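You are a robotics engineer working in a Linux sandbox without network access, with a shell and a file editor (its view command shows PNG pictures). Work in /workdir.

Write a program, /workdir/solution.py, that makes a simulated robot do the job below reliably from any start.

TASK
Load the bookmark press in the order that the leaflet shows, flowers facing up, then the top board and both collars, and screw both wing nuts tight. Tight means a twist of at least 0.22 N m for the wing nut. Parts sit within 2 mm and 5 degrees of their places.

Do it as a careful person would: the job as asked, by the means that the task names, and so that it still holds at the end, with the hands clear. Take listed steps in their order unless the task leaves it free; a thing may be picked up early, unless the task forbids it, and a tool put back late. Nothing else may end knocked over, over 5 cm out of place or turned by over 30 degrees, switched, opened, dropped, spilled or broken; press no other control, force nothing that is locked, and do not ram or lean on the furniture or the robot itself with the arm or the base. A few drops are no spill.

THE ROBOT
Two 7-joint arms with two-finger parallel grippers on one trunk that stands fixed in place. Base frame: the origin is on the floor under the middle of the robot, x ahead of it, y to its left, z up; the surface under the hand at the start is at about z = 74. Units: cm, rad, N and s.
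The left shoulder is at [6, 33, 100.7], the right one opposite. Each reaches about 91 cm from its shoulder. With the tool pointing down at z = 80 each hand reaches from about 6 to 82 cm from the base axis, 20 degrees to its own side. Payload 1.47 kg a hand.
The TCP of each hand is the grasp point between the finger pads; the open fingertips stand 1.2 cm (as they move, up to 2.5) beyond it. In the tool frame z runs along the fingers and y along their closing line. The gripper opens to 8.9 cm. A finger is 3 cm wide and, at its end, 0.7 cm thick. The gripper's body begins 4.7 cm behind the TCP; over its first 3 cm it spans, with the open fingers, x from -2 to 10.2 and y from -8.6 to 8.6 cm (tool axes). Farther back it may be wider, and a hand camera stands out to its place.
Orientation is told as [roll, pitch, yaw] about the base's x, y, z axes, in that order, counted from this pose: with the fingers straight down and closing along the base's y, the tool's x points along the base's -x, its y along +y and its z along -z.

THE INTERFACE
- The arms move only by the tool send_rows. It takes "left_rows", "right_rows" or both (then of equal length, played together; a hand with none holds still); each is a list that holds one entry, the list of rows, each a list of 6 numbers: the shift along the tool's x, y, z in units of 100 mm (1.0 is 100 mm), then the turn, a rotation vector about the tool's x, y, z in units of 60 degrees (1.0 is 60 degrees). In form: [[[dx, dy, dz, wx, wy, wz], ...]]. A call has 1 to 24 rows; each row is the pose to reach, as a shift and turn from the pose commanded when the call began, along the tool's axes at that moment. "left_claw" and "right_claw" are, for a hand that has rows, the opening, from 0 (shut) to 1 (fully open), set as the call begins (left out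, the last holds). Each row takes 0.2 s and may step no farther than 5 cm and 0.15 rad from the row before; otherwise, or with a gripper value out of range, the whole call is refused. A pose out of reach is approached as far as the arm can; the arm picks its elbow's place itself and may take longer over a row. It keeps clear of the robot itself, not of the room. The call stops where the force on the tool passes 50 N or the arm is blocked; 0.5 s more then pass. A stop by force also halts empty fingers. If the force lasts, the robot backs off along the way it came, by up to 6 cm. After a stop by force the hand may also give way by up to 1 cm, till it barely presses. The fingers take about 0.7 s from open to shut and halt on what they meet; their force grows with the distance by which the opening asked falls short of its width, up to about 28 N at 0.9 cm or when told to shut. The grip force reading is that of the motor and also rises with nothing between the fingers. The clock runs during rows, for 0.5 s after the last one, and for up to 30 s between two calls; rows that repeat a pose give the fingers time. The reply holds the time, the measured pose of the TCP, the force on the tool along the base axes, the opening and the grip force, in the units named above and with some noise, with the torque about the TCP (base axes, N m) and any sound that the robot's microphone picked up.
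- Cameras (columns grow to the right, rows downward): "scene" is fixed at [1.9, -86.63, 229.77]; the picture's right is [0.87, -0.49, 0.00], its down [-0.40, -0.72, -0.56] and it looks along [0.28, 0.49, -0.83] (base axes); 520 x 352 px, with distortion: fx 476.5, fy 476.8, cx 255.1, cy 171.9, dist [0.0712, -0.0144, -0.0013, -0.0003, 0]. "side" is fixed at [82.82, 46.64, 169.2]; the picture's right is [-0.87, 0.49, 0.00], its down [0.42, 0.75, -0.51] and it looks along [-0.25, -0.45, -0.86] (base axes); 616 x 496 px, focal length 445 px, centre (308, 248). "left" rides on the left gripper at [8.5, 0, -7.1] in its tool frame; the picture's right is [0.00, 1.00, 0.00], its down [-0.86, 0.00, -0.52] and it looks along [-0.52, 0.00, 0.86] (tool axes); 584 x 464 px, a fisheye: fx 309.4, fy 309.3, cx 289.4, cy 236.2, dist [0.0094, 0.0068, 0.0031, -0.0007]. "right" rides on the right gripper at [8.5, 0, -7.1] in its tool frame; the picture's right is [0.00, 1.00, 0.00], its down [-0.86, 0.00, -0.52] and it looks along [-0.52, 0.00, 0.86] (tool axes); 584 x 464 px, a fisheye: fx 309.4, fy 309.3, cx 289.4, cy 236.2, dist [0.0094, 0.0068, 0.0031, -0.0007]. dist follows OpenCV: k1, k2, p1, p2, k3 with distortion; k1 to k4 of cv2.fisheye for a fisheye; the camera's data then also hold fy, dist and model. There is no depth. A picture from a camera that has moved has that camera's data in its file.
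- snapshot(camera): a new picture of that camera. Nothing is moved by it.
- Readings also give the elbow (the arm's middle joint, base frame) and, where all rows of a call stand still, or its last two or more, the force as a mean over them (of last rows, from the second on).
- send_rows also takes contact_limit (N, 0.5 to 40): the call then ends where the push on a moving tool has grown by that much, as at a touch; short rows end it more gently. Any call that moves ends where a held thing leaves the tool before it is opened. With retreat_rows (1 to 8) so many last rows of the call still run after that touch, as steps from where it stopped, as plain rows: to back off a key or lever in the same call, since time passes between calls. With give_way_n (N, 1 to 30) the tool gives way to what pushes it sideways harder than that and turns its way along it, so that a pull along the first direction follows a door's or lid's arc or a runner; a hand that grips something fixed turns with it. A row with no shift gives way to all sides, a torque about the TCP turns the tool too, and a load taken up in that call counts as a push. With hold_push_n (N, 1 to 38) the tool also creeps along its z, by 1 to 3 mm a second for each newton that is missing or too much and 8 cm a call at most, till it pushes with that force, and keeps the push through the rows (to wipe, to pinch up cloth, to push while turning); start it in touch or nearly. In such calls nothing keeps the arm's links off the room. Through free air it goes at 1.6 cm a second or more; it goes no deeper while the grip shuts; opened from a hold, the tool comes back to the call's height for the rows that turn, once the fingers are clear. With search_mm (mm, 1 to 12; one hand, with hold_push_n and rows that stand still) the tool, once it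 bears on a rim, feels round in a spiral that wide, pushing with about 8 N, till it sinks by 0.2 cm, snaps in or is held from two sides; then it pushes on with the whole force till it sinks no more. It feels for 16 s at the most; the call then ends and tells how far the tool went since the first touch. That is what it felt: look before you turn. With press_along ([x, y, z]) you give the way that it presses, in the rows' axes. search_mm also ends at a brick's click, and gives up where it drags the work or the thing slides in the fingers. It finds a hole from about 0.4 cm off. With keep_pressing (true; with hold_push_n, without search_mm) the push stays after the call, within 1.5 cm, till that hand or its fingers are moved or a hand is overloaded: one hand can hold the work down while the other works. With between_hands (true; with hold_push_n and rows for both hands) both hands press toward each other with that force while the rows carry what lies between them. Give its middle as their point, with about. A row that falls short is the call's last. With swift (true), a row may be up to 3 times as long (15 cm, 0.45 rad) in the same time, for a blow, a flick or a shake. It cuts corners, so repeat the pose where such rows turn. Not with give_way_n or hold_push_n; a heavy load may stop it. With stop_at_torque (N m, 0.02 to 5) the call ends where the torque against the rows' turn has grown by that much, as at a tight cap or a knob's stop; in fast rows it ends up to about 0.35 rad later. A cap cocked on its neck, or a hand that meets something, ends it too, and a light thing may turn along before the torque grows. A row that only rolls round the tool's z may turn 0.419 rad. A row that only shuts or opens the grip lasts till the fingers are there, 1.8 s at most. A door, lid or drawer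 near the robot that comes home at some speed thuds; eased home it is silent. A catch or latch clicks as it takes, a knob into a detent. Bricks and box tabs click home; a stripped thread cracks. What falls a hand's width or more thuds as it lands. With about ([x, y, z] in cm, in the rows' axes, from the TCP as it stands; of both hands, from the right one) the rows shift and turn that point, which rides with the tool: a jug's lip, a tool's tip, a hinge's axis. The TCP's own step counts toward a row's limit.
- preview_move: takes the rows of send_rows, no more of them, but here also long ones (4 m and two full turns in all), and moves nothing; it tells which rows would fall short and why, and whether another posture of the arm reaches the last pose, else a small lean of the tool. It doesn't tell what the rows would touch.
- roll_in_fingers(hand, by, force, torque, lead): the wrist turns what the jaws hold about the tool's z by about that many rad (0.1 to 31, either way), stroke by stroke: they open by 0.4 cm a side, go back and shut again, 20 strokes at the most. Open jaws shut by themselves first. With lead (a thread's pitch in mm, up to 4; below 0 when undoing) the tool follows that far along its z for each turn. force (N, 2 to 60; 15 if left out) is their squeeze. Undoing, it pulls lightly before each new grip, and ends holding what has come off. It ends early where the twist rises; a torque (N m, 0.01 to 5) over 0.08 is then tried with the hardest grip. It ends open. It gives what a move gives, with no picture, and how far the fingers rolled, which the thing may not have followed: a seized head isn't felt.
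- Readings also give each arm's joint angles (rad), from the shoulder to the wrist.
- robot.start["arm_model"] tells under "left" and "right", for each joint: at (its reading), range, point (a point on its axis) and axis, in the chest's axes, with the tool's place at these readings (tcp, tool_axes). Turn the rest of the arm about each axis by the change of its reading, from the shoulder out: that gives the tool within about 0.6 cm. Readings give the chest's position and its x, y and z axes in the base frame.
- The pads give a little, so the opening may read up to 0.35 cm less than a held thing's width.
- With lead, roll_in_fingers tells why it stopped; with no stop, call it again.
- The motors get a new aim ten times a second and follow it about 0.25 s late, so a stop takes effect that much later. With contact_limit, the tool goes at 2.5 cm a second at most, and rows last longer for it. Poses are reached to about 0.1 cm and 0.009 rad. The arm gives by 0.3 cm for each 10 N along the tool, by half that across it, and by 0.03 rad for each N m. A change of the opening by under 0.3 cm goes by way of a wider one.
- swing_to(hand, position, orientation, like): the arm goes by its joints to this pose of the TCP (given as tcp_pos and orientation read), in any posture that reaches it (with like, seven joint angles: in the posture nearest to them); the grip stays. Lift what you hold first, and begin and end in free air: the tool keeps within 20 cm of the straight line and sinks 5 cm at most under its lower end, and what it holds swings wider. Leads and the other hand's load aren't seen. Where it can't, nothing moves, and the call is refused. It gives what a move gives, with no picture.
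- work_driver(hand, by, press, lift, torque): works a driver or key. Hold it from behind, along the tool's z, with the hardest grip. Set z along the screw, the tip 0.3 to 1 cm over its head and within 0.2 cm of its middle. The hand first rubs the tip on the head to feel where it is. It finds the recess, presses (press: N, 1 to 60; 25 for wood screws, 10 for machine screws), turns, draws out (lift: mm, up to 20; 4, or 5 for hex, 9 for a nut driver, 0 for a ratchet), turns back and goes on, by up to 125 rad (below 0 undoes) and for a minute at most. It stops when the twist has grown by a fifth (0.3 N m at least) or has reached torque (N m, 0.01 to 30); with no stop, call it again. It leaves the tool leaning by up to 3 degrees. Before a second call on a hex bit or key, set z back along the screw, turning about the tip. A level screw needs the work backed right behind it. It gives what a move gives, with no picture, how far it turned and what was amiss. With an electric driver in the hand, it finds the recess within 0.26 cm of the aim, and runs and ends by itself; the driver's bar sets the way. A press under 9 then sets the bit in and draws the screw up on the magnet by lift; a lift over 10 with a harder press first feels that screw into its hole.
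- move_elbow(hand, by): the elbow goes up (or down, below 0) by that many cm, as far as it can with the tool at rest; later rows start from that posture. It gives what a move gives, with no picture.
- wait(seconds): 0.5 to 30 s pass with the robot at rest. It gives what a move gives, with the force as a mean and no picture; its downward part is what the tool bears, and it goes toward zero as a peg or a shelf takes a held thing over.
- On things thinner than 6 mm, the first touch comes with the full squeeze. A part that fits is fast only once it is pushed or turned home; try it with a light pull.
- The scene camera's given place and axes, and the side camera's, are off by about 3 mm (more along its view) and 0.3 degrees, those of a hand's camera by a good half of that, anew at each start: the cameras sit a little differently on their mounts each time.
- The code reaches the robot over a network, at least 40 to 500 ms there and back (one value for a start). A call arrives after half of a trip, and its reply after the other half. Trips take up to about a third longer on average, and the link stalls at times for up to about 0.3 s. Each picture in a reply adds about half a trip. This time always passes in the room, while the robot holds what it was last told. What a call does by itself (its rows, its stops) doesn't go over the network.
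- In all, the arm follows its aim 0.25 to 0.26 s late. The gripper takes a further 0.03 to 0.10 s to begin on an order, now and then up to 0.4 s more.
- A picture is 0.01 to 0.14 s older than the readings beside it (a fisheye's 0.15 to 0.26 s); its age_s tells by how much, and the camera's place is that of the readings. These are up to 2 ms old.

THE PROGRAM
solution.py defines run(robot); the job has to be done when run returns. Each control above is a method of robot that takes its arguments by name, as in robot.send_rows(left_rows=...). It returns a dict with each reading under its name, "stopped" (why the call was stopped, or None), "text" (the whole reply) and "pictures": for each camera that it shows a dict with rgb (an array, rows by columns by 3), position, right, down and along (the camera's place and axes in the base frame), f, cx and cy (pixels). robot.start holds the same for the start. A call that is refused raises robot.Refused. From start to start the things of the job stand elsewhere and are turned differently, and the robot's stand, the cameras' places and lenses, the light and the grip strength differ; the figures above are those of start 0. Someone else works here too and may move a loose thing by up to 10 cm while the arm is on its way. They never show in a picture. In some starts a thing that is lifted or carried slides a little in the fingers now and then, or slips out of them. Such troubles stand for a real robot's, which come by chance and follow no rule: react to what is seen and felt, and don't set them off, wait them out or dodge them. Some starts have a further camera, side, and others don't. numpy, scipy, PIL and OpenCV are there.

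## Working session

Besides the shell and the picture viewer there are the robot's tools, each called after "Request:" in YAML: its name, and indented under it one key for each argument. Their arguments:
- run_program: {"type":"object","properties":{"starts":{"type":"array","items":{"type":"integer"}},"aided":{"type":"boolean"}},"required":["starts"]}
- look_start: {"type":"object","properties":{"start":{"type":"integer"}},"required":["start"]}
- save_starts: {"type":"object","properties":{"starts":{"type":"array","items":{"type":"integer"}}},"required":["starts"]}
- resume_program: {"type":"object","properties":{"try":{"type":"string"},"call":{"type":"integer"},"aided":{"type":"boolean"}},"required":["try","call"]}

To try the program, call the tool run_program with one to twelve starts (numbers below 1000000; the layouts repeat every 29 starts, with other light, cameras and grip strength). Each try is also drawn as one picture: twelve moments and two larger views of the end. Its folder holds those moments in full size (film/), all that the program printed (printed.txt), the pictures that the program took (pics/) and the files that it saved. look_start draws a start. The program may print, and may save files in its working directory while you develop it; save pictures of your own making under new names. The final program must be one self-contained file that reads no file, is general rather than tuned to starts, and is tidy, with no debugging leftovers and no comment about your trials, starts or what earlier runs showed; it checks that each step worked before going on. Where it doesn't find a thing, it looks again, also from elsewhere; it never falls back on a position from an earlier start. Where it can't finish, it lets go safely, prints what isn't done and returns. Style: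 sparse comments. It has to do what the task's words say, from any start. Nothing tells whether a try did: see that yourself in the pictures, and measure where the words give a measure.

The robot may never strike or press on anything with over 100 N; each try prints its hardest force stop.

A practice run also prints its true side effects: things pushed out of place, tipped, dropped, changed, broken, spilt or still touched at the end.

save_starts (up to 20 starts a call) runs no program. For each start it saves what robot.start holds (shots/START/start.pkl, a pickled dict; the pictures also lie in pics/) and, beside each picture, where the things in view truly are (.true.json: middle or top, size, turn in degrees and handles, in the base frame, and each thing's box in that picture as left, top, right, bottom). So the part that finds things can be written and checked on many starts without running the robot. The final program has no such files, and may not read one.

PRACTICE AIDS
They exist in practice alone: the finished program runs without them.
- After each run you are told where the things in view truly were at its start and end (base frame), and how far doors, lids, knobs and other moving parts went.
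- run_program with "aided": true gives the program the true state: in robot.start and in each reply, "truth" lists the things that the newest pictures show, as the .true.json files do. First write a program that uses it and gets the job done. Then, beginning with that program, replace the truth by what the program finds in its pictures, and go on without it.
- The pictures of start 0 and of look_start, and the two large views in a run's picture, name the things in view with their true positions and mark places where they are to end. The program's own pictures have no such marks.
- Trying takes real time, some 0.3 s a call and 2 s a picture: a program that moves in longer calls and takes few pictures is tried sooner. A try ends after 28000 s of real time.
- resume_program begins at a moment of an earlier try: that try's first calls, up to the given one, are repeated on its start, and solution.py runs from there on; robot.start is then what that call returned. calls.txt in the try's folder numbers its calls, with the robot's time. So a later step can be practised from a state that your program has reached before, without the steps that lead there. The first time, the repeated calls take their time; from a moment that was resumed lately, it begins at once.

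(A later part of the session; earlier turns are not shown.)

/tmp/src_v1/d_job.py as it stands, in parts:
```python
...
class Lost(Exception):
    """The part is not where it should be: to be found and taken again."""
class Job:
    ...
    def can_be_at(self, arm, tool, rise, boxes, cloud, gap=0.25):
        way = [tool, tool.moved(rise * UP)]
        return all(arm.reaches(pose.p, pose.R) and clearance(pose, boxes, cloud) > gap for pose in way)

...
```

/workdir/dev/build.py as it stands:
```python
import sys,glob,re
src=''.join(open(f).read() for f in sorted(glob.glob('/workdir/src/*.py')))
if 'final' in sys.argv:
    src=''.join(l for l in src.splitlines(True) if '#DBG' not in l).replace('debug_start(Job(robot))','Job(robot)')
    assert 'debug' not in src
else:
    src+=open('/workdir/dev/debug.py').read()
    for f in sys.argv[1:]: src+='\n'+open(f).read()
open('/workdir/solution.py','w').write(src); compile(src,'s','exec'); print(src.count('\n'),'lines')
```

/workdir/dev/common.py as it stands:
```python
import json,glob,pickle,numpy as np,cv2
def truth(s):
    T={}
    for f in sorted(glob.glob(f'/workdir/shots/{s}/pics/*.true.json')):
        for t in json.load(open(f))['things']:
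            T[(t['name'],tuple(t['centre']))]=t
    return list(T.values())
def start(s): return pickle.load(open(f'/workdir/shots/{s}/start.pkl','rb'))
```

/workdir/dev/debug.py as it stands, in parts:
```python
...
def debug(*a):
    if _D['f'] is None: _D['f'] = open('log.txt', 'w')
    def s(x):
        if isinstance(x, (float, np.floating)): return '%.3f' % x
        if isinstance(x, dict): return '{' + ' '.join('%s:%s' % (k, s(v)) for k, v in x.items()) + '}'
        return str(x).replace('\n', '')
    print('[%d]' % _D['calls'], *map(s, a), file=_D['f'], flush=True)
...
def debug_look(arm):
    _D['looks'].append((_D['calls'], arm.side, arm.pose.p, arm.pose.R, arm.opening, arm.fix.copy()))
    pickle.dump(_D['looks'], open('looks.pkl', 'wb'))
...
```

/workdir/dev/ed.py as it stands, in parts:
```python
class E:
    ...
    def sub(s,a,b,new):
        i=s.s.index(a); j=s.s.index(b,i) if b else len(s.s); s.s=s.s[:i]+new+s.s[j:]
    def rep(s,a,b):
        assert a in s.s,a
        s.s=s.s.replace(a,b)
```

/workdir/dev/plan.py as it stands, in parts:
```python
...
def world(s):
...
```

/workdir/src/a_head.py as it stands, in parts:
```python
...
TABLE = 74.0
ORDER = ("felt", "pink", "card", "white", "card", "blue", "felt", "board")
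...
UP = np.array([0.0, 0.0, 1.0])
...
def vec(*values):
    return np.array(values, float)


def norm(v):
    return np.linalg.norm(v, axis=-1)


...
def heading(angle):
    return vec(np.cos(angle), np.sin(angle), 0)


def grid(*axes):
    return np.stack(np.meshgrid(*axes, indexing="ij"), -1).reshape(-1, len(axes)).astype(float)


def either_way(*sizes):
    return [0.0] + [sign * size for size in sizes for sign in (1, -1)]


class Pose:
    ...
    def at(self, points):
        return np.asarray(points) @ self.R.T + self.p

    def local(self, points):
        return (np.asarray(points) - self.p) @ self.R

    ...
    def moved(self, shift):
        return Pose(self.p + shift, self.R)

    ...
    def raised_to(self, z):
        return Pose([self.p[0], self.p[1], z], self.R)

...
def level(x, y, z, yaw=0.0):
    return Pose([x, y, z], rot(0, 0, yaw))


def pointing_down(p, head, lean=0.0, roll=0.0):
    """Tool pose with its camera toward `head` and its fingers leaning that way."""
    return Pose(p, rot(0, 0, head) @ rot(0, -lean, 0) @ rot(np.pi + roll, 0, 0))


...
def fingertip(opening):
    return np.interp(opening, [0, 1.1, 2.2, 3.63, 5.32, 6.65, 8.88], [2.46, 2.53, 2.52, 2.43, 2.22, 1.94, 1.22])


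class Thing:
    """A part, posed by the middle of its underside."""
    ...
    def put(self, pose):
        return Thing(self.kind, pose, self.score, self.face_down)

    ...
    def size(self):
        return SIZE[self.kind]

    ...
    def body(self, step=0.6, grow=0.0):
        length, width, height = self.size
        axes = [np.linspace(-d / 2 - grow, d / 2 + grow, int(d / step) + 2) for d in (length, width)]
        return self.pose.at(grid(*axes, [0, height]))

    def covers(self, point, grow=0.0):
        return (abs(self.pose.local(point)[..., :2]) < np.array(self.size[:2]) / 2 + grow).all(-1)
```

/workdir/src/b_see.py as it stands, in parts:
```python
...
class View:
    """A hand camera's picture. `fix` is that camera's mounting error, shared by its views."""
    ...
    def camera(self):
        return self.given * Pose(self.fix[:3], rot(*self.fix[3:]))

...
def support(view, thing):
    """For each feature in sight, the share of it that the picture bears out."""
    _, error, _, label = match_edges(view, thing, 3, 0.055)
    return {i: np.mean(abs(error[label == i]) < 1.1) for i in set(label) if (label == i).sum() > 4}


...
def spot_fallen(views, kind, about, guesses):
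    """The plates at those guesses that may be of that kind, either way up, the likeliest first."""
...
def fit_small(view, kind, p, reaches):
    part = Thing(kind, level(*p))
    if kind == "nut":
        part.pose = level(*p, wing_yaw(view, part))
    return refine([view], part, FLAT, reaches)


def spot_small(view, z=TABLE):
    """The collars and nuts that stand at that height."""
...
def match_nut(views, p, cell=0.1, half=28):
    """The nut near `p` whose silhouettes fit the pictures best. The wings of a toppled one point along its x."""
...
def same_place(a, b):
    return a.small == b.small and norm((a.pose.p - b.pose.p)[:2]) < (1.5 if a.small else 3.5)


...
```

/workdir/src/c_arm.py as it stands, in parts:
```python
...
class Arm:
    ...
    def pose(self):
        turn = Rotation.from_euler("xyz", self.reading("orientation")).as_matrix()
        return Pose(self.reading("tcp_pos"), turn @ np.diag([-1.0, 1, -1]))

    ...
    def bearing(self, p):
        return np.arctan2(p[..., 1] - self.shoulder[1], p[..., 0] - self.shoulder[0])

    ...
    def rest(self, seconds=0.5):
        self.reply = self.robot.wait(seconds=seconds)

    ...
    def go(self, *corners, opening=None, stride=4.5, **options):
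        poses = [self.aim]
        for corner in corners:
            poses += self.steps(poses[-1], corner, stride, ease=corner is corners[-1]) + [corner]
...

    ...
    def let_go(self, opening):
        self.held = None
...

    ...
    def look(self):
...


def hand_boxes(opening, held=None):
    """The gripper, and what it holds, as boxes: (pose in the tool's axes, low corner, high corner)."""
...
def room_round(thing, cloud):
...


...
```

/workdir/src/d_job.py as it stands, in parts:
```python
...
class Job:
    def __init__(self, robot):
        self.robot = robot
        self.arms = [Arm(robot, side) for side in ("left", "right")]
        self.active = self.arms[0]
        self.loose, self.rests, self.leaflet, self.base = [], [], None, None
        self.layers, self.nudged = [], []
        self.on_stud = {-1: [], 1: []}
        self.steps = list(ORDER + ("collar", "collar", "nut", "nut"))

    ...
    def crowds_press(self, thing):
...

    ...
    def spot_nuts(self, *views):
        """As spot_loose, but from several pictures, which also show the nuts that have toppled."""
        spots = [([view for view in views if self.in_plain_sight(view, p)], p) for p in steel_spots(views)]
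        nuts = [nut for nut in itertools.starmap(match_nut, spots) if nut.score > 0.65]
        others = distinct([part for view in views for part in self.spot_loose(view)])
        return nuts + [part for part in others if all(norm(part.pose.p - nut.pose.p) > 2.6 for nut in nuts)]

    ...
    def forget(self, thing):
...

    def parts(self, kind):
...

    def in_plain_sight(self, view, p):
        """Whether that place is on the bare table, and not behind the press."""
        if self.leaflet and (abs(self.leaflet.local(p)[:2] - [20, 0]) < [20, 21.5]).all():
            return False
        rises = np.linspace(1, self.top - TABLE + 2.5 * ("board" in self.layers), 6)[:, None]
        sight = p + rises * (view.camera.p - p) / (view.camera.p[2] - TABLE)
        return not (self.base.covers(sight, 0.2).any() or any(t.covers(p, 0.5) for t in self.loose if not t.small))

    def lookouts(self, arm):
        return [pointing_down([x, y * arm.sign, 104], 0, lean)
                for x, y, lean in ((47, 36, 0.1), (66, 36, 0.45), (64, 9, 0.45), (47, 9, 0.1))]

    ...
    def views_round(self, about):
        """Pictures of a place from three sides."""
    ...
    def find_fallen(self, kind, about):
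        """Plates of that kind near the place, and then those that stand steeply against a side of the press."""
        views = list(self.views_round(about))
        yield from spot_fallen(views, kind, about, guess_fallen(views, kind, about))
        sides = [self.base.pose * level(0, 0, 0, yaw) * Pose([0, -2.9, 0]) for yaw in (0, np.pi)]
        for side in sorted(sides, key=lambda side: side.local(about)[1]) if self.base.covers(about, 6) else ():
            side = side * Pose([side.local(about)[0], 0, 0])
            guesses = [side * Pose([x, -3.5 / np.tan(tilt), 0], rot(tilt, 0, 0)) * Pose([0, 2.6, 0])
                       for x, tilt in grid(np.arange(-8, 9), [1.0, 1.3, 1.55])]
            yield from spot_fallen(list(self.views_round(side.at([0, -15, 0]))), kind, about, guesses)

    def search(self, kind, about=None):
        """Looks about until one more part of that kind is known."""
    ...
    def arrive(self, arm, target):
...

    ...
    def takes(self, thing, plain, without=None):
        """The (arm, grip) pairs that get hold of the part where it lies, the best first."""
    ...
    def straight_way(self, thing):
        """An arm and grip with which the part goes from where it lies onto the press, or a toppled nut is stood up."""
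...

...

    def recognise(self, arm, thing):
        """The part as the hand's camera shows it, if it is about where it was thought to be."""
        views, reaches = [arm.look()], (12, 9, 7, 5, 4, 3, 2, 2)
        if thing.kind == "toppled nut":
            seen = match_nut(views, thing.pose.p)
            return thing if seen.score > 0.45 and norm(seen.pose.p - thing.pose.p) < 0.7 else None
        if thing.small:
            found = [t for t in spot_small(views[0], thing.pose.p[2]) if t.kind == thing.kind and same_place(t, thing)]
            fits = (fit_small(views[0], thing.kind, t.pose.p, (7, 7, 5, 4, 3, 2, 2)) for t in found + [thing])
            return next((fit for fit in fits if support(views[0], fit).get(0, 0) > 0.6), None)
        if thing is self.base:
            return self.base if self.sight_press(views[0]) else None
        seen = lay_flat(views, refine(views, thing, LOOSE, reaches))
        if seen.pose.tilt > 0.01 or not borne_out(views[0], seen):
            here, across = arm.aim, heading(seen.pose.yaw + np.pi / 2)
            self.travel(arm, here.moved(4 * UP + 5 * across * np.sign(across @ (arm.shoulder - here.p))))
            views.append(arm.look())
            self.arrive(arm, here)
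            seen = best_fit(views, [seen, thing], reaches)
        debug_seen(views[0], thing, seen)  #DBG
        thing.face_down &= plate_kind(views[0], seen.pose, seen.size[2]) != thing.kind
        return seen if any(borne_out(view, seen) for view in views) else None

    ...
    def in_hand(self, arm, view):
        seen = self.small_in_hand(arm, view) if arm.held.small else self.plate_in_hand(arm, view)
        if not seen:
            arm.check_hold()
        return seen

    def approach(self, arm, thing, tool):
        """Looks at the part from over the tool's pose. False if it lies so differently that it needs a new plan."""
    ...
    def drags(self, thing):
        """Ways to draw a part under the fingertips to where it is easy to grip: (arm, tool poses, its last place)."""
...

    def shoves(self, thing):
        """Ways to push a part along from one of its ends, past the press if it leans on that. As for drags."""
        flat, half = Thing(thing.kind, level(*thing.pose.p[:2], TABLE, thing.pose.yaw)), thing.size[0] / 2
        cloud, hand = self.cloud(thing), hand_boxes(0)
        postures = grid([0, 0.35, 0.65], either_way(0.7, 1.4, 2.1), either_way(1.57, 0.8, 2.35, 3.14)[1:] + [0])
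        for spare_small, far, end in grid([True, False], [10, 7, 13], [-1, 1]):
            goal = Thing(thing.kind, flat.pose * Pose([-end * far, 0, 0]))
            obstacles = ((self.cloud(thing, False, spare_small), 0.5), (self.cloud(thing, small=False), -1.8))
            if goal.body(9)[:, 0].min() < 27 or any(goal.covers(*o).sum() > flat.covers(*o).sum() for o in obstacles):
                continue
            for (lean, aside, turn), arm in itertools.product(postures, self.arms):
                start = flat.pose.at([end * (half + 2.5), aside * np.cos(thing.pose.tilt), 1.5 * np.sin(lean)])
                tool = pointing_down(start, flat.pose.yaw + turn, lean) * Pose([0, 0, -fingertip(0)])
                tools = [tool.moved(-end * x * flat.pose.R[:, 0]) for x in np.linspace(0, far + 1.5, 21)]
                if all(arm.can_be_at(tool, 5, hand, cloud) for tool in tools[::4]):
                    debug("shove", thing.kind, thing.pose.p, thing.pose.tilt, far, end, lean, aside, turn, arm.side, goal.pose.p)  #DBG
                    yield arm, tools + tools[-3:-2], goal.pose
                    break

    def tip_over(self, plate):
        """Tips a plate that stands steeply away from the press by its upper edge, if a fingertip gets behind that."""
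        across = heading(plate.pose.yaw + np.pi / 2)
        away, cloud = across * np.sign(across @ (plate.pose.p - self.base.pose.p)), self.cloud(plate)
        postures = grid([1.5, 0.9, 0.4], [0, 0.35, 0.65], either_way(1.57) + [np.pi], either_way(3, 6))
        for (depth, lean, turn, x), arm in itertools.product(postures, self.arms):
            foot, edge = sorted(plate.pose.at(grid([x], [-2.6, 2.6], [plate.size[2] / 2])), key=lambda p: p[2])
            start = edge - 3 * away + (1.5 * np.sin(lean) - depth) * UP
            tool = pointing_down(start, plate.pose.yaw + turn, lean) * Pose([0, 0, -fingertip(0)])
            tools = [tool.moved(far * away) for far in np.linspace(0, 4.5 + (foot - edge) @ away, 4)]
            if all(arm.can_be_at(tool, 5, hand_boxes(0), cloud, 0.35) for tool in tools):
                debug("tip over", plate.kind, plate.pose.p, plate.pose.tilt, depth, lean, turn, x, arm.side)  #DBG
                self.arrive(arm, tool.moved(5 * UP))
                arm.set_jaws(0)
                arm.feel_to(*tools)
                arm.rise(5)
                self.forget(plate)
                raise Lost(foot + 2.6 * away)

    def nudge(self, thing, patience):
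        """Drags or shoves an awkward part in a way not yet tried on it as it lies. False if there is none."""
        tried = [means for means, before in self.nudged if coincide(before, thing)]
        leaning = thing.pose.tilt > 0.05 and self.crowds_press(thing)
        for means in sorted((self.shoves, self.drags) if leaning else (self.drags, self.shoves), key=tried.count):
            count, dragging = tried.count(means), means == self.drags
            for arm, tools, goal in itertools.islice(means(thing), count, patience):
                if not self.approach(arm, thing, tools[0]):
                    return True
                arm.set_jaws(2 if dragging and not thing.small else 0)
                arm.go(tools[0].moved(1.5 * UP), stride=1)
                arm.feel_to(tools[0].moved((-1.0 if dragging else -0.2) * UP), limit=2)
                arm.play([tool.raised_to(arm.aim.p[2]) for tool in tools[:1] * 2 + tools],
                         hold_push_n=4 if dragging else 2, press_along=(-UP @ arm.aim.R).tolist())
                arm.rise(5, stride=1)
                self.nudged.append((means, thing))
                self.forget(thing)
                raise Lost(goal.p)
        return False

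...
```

View /workdir/view/a.png

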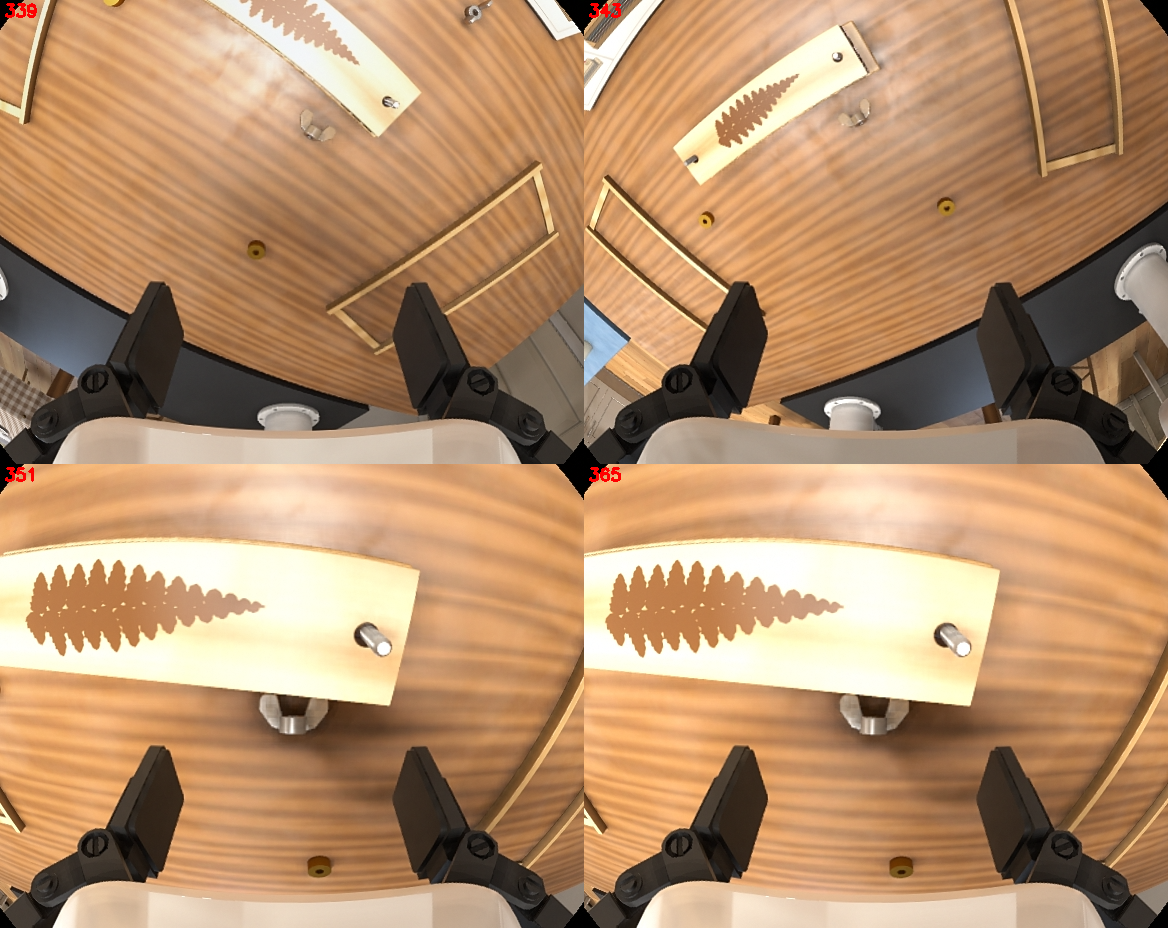

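View /workdir/view/b.png

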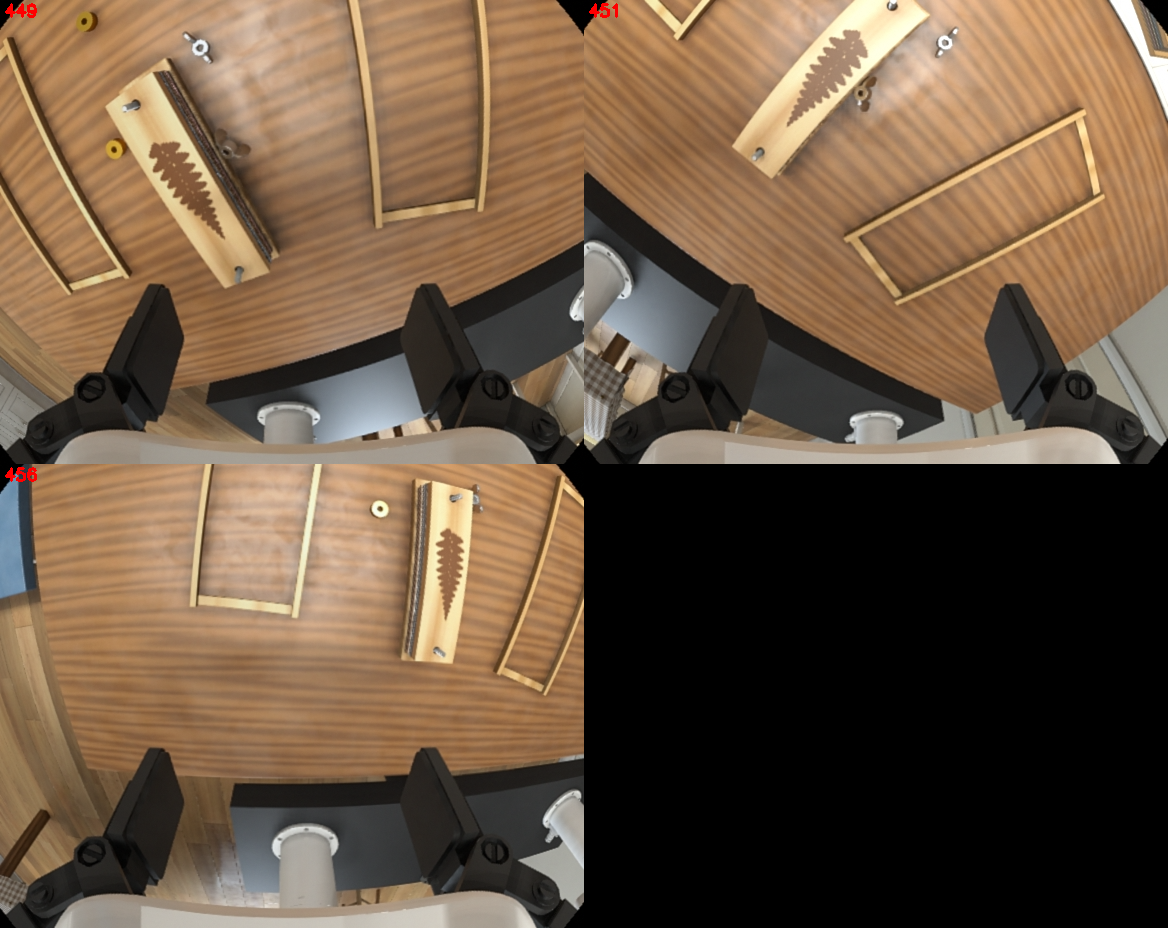

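```bash
cd /workdir; cp -r src dev/src_v7b; cat > /tmp/e1.py <<'EOF'
import sys; sys.path.insert(0,'/workdir/dev')
from ed import E
with E('src/d_job.py') as e:
    e.rep("self.layers, self.nudged = [], []", "self.layers, self.nudged, self.missed = [], [], []")
    e.rep("""        nuts = [nut for nut in itertools.starmap(match_nut, spots) if nut.score > 0.65]
""", """        nuts = [nut for nut in itertools.starmap(match_nut, spots)
                if nut.score > 0.65 + 0.07 * sum(same_place(nut, other) for other in self.missed)]
""")
    e.rep("""            yield from spot_fallen(list(self.views_round(side.at([0, -15, 0]))), kind, about, guesses)
""", """            views = list(self.views_round(side.at([0, -15, 0])))
            yield from (plate for plate in spot_fallen(views, kind, about, guesses) if plate.score > 0.88)
""")
    e.sub("    def recognise(self, arm, thing):", "        if thing is self.base:", '''    def recognise_small(self, view, thing):
        """As recognise. The last sighting stands if the press hides the part from here."""
        if thing.kind == "toppled nut":
            seen = match_nut([view], thing.pose.p)
            fits = [thing] * bool(seen.score > 0.45 and norm(seen.pose.p - thing.pose.p) < 0.7)
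        else:
            found = [t for t in spot_small(view, thing.pose.p[2]) if t.kind == thing.kind and same_place(t, thing)]
            fits = [fit_small(view, thing.kind, t.pose.p, (7, 7, 5, 4, 3, 2, 2)) for t in found + [thing]]
            fits = [fit for fit in fits if support(view, fit).get(0, 0) > 0.6]
        hidden = thing.pose.p[2] < TABLE + 1 and any(self.behind_press(view, p) for p in thing.body(9)[::2])
        return next(iter(fits), thing if hidden else None)

    def recognise(self, arm, thing):
        """The part as the hand's camera shows it, if it is about where it was thought to be."""
        views, reaches = [arm.look()], (12, 9, 7, 5, 4, 3, 2, 2)
        if thing.small:
            return self.recognise_small(views[0], thing)
''')
    e.sub("    def in_plain_sight(self, view, p):", "    def lookouts(self, arm):", '''    def behind_press(self, view, p):
        rises = np.linspace(1, self.top - TABLE + 2.5 * ("board" in self.layers), 6)[:, None]
        return self.base.covers(p + rises * (view.camera.p - p) / (view.camera.p[2] - TABLE), 0.2).any()

    def in_plain_sight(self, view, p):
        """Whether that place is on the bare table, and not behind the press."""
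        if self.leaflet and (abs(self.leaflet.local(p)[:2] - [20, 0]) < [20, 21.5]).all():
            return False
        return not (self.behind_press(view, p) or any(t.covers(p, 0.5) for t in self.loose if not t.small))

''')
    e.rep("""        if not seen:
            self.forget(thing)
            raise Lost(before.p)
""", """        if not seen:
            self.forget(thing)
            self.missed.append(thing)
            raise Lost(before.p)
""")
    e.sub("    def shoves(self, thing):", "    def tip_over(self, plate):", '''    def shoves(self, thing):
        """Ways to push a part along from behind, past the press if it is up against that. As for drags."""
        cloud, hand, behind = self.cloud(thing), hand_boxes(0), max(thing.size[:2]) / 2 + 2.5
        yaws = self.base.pose.yaw + np.arange(16) * np.pi / 8 if thing.small else thing.pose.yaw + vec(0, np.pi)
        asides = vec(*either_way(0.7, 1.4, 2.1)) * (0.5 if thing.small else np.cos(thing.pose.tilt))
        postures = grid([0, 0.35, 0.65], asides, either_way(1.57, 0.8, 2.35, 3.14)[1:] + [0])
        for spare_small, far, yaw in grid([True, False], [10, 7, 13, 17], yaws):
            flat = Thing(thing.kind, level(*thing.pose.p[:2], TABLE, yaw))
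            goal = flat.put(flat.pose * Pose([far, 0, 0]))
            obstacles = ((self.cloud(thing, False, spare_small), 0.5), (self.cloud(thing, small=False), -1.8))
            if goal.body(9)[:, 0].min() < 27 or any(goal.covers(*o).sum() > flat.covers(*o).sum() for o in obstacles):
                continue
            if thing.small and room_round(goal, cloud) < 1 + spare_small:
                continue
            for (lean, aside, turn), arm in itertools.product(postures, self.arms):
                tool = pointing_down(flat.pose.at([-behind, aside, 1.5 * np.sin(lean)]), yaw + turn, lean)
                tool = tool * Pose([0, 0, -fingertip(0)])
                tools = [tool.moved(x * heading(yaw)) for x in np.linspace(0, far + 1.5, 21)]
                if all(arm.can_be_at(tool, 5, hand, cloud) for tool in tools[::2]):
                    debug("shove", thing.kind, thing.pose.p, thing.pose.tilt, far, yaw, lean, aside, turn, arm.side, goal.pose.p)  #DBG
                    yield arm, tools + tools[-3:-2], goal.pose
                    break

''')
    e.rep("""        leaning = thing.pose.tilt > 0.05 and self.crowds_press(thing)
        for means in sorted((self.shoves, self.drags) if leaning else (self.drags, self.shoves), key=tried.count):
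""", """        no_purchase = thing.kind.endswith("nut") or (thing.pose.tilt > 0.05 and self.crowds_press(thing))
        for means in sorted((self.shoves, self.drags) if no_purchase else (self.drags, self.shoves), key=tried.count):
""")
EOF
python /tmp/e1.py; cat dev/ed.py; cat dev/plan.py | head -50; python dev/build.py
```

```text
class E:
    def __init__(s,p): s.p='/workdir/'+p; s.s=open(s.p).read()
    def __enter__(s): return s
    def __exit__(s,t,*a):
        if not t: open(s.p,'w').write(s.s)
    def sub(s,a,b,new):
        i=s.s.index(a); j=s.s.index(b,i) if b else len(s.s); s.s=s.s[:i]+new+s.s[j:]
    def rep(s,a,b):
        assert a in s.s,a
        s.s=s.s.replace(a,b)
import sys; sys.path.insert(0,'/workdir/dev')
from data import *
from common import truth, start
import types,time,itertools
S.debug=lambda *a:None
def world(s):
    tr=truth(s); rb=types.SimpleNamespace(start=start(s)); job=Job(rb)
    T=things(tr); job.base=[t for t in T if t.kind=='base'][0]; job.loose=[t for t in T if t.kind!='base']
    for t in job.loose: t.score=2
    job.rests=[Thing('rest',level(*t['centre'][:2],74,np.radians(t['yaw']))) for t in tr if t['name']=='layer rest']
    L=[t for t in tr if t['name']=='leaflet']
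    job.leaflet=level(L[0]['centre'][0]-9.65,L[0]['centre'][1],74) if L else None
    job.active=job.arms[0]
    return job
if __name__=='__main__':
  for s in (map(int,sys.argv[1:]) if sys.argv[1:] else range(29)):
    job=world(s); t0=time.time(); out=[]
    studs=[job.base.pose.at([e*STUD_X,0,STUD_TOP+4.2]) for e in (-1,1)]
    sp=[max(a.spare_reach(p,pointing_down(p,0).R) for a in job.arms) for p in studs]
    for kind in ORDER+('collar','collar','nut','nut'):
        parts=[t for t in job.loose if t.kind==kind]
        if not parts: out.append(kind+':unseen')
        else:
            pl=[(job.straight_way(t),t) for t in parts]; ok=[p for p in pl if p[0]]
            if ok:
                (a,g),t=ok[0]
                if g.cost>0: out.append('%s:c%.1f'%(kind,g.cost))
            else:
                pl=[(next(job.takes(t,False),None),t) for t in parts]; ok=[p for p in pl if p[0]]; t=parts[0]
                if not ok: out.append(kind+':NOGRIP')
                else:
                    (a,g),t=ok[0]; a.held=Thing(kind,g.pose.inv()); T=t.pose*g.pose
                    a.reply=dict(a.reply); a.reply[a.side+'_tcp_pos']=T.p; a.reply[a.side+'_orientation']=Rotation.from_matrix(T.R@np.diag([-1.,1,-1])).as_euler('xyz'); a.reply[a.side+'_opening']=g.width
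                    job.loose.remove(t); p=next((q for q in itertools.islice(job.free_places(a),300) if job.straight_way(Thing(kind,q))),None); job.loose.append(t); a.held=None
                    out.append('%s:re(c%.1f sk%.1f %s)'%(kind,g.cost,g.skew,'ok' if p else 'NOPLACE'))
            job.loose.remove(t)
        if kind in ('collar','nut'):
            e=min(job.on_stud,key=lambda e:len(job.on_stud[e])); job.on_stud[e].append(kind)
        else: job.layers.append(kind)
    print(s,'%.0fs'%(time.time()-t0),job.base.pose.p[:2],'%.0f'%np.degrees(job.base.pose.yaw),'stud spare',np.round(sp,1),'L' if job.leaflet else '-',' '.join(out),flush=True)
1994 lines
```

```bash
cd /workdir; cat > dev/cover3.py <<'EOF'
import sys; sys.path.insert(0,'/workdir/dev')
from plan import *
import collections
rng=np.random.default_rng(int(sys.argv[1])); C=collections.Counter()
for s in range(int(sys.argv[1]),29,2):
    job=world(s); job.layers=list(ORDER); nuts=job.parts('nut'); cols=job.parts('collar')
    for k in range(6):
        kind=['toppled nut','nut','toppled nut','collar'][k%4]
        job.on_stud={-1:['collar'],1:['collar']}; job.loose=nuts[:1]
        if kind=='collar': job.on_stud={-1:[],1:[]}; job.loose=nuts+cols[:1]
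        elif k>2: job.on_stud[rng.choice([-1,1])].append('nut'); job.loose=[]
        for _ in range(999):
            t=Thing(kind,job.base.pose*level(rng.uniform(-14,14),rng.uniform(-6,6),0,rng.uniform(0,6.28)))
            if 0.02<room_round(t,job.cloud()) and not job.base.covers(t.body()).any(): break
        job.loose.append(t); t0=time.time()
        r='straight' if job.straight_way(t) else 'take' if next(job.takes(t,False),None) else 'shove' if next(job.shoves(t),None) else 'drag' if next(job.drags(t),None) else 'NONE'
        C[kind,r]+=1
        if r in('NONE','drag') or time.time()-t0>8: print(s,kind,r,job.base.pose.local(t.pose.p),t.pose.p,'%.0fs'%(time.time()-t0),flush=True)
print(sorted(C.items()))
EOF
(timeout 550 python dev/cover3.py 0 > /tmp/c0.txt 2>&1 &); timeout 550 python dev/cover3.py 1; sleep 5; cat /tmp/c0.txt
```

```text
3 toppled nut shove [2.72 5.01 0.  ] [33.37 12.47 74.  ] 25s
9 toppled nut drag [-0.04 -5.56  0.  ] [67.61 11.4  74.  ] 28s
17 toppled nut drag [9.4 5.2 0. ] [76.22  4.19 74.  ] 15s
25 toppled nut shove [0.56 5.06 0.  ] [63.6 -2.6 74. ] 10s
[(('collar', 'straight'), 8), (('collar', 'take'), 6), (('nut', 'shove'), 1), (('nut', 'straight'), 4), (('nut', 'take'), 23), (('toppled nut', 'drag'), 2), (('toppled nut', 'shove'), 33), (('toppled nut', 'straight'), 2), (('toppled nut', 'take'), 5)]
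8 toppled nut shove [-0.78  4.95  0.  ] [ 36.2  -10.48  74.  ] 13s
16 nut shove [1.91 4.8  0.  ] [47.6   5.01 74.  ] 11s
28 toppled nut shove [-1.28  5.38  0.  ] [65.97  6.26 74.  ] 9s
[(('collar', 'straight'), 12), (('collar', 'take'), 3), (('nut', 'shove'), 3), (('nut', 'straight'), 8), (('nut', 'take'), 19), (('toppled nut', 'shove'), 31), (('toppled nut', 'straight'), 3), (('toppled nut', 'take'), 11)]
```

```bash
cd /workdir; cat > dev/x_nut2.py <<'EOF'
def _start_no():
    import re
    m = re.search(r'start(\d+)', os.getcwd())
    return int(m.group(1)) if m else 1
_rng = np.random.default_rng(_start_no())
_T = dict(last=None, n={}, on=False)
def _look(self):
    r = self.robot.snapshot(camera=self.side); debug_look(self)
    tr = r.get('truth') or []
    tr = tr.get('things', tr) if isinstance(tr, dict) else tr
    s = [(t['name'][-3:], [round(c, 1) for c in t['centre']], round(t.get('yaw', 0))) for t in tr if _T['on'] and t['name'].endswith(_T['on']) and t['centre'][2] < 81]
    if s and s != _T['last']: debug('TRUTH', s); _T['last'] = s
    return View(r["pictures"][self.side], self.fix, self.pose, self.opening)
Arm.look = _look
_fetch = Job.fetch
def fetch(job, kind):
    _T['on'] = kind in ('collar', 'nut') and kind
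    arm = _fetch(job, kind); k = len(job.steps)
    if not _T['on'] or _T['n'].get(k, 0) >= 1 + (kind == 'nut'): return arm
    _T['n'][k] = _T['n'].get(k, 0) + 1
    cloud = job.cloud()
    for _ in range(900):
        local = vec(_rng.uniform(-13, 13), _rng.uniform(-6, 6), 0); s = job.base.pose.at(local)
        roll = _rng.choice([-1, 1]) * _rng.uniform(0, 1.1 if abs(local[1]) > 3.5 else 0.3)
        tool = pointing_down(s, arm.bearing(s) + _rng.uniform(-1.5, 1.5), 0, roll)
        tool = tool.moved(s + _rng.uniform(8, 10) * UP - tool.at(arm.held.pose.p))
        up = pointing_down(s + 16 * UP, arm.bearing(s))
        if arm.reaches(up.p, up.R) and arm.reaches(tool.p, tool.R, 2) and arm.can_be_at(tool, 4, hand_boxes(6), cloud, 0.6) and norm((tool.at([0, 0, -25]) - arm.shoulder)[:2]) > 30 and 28 < tool.at([0, 0, -25])[0] < 72: break
    else: return arm
    job.arrive(arm, up)
    if not arm.go(tool.raised_to(up.p[2]), tool):
        debug('INJECT', kind, s, 'local', local, 'roll', roll, 'BASE', job.base.pose.p, job.base.pose.yaw)
        arm.let_go(6.0); arm.rest(1.0); arm.go(tool.raised_to(up.p[2]), up); raise Lost(s)
    arm.go(tool.raised_to(up.p[2]), up)
    return arm
Job.fetch = fetch
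EOF
python dev/build.py dev/x_nut2.py
```

```text
2031 lines
```

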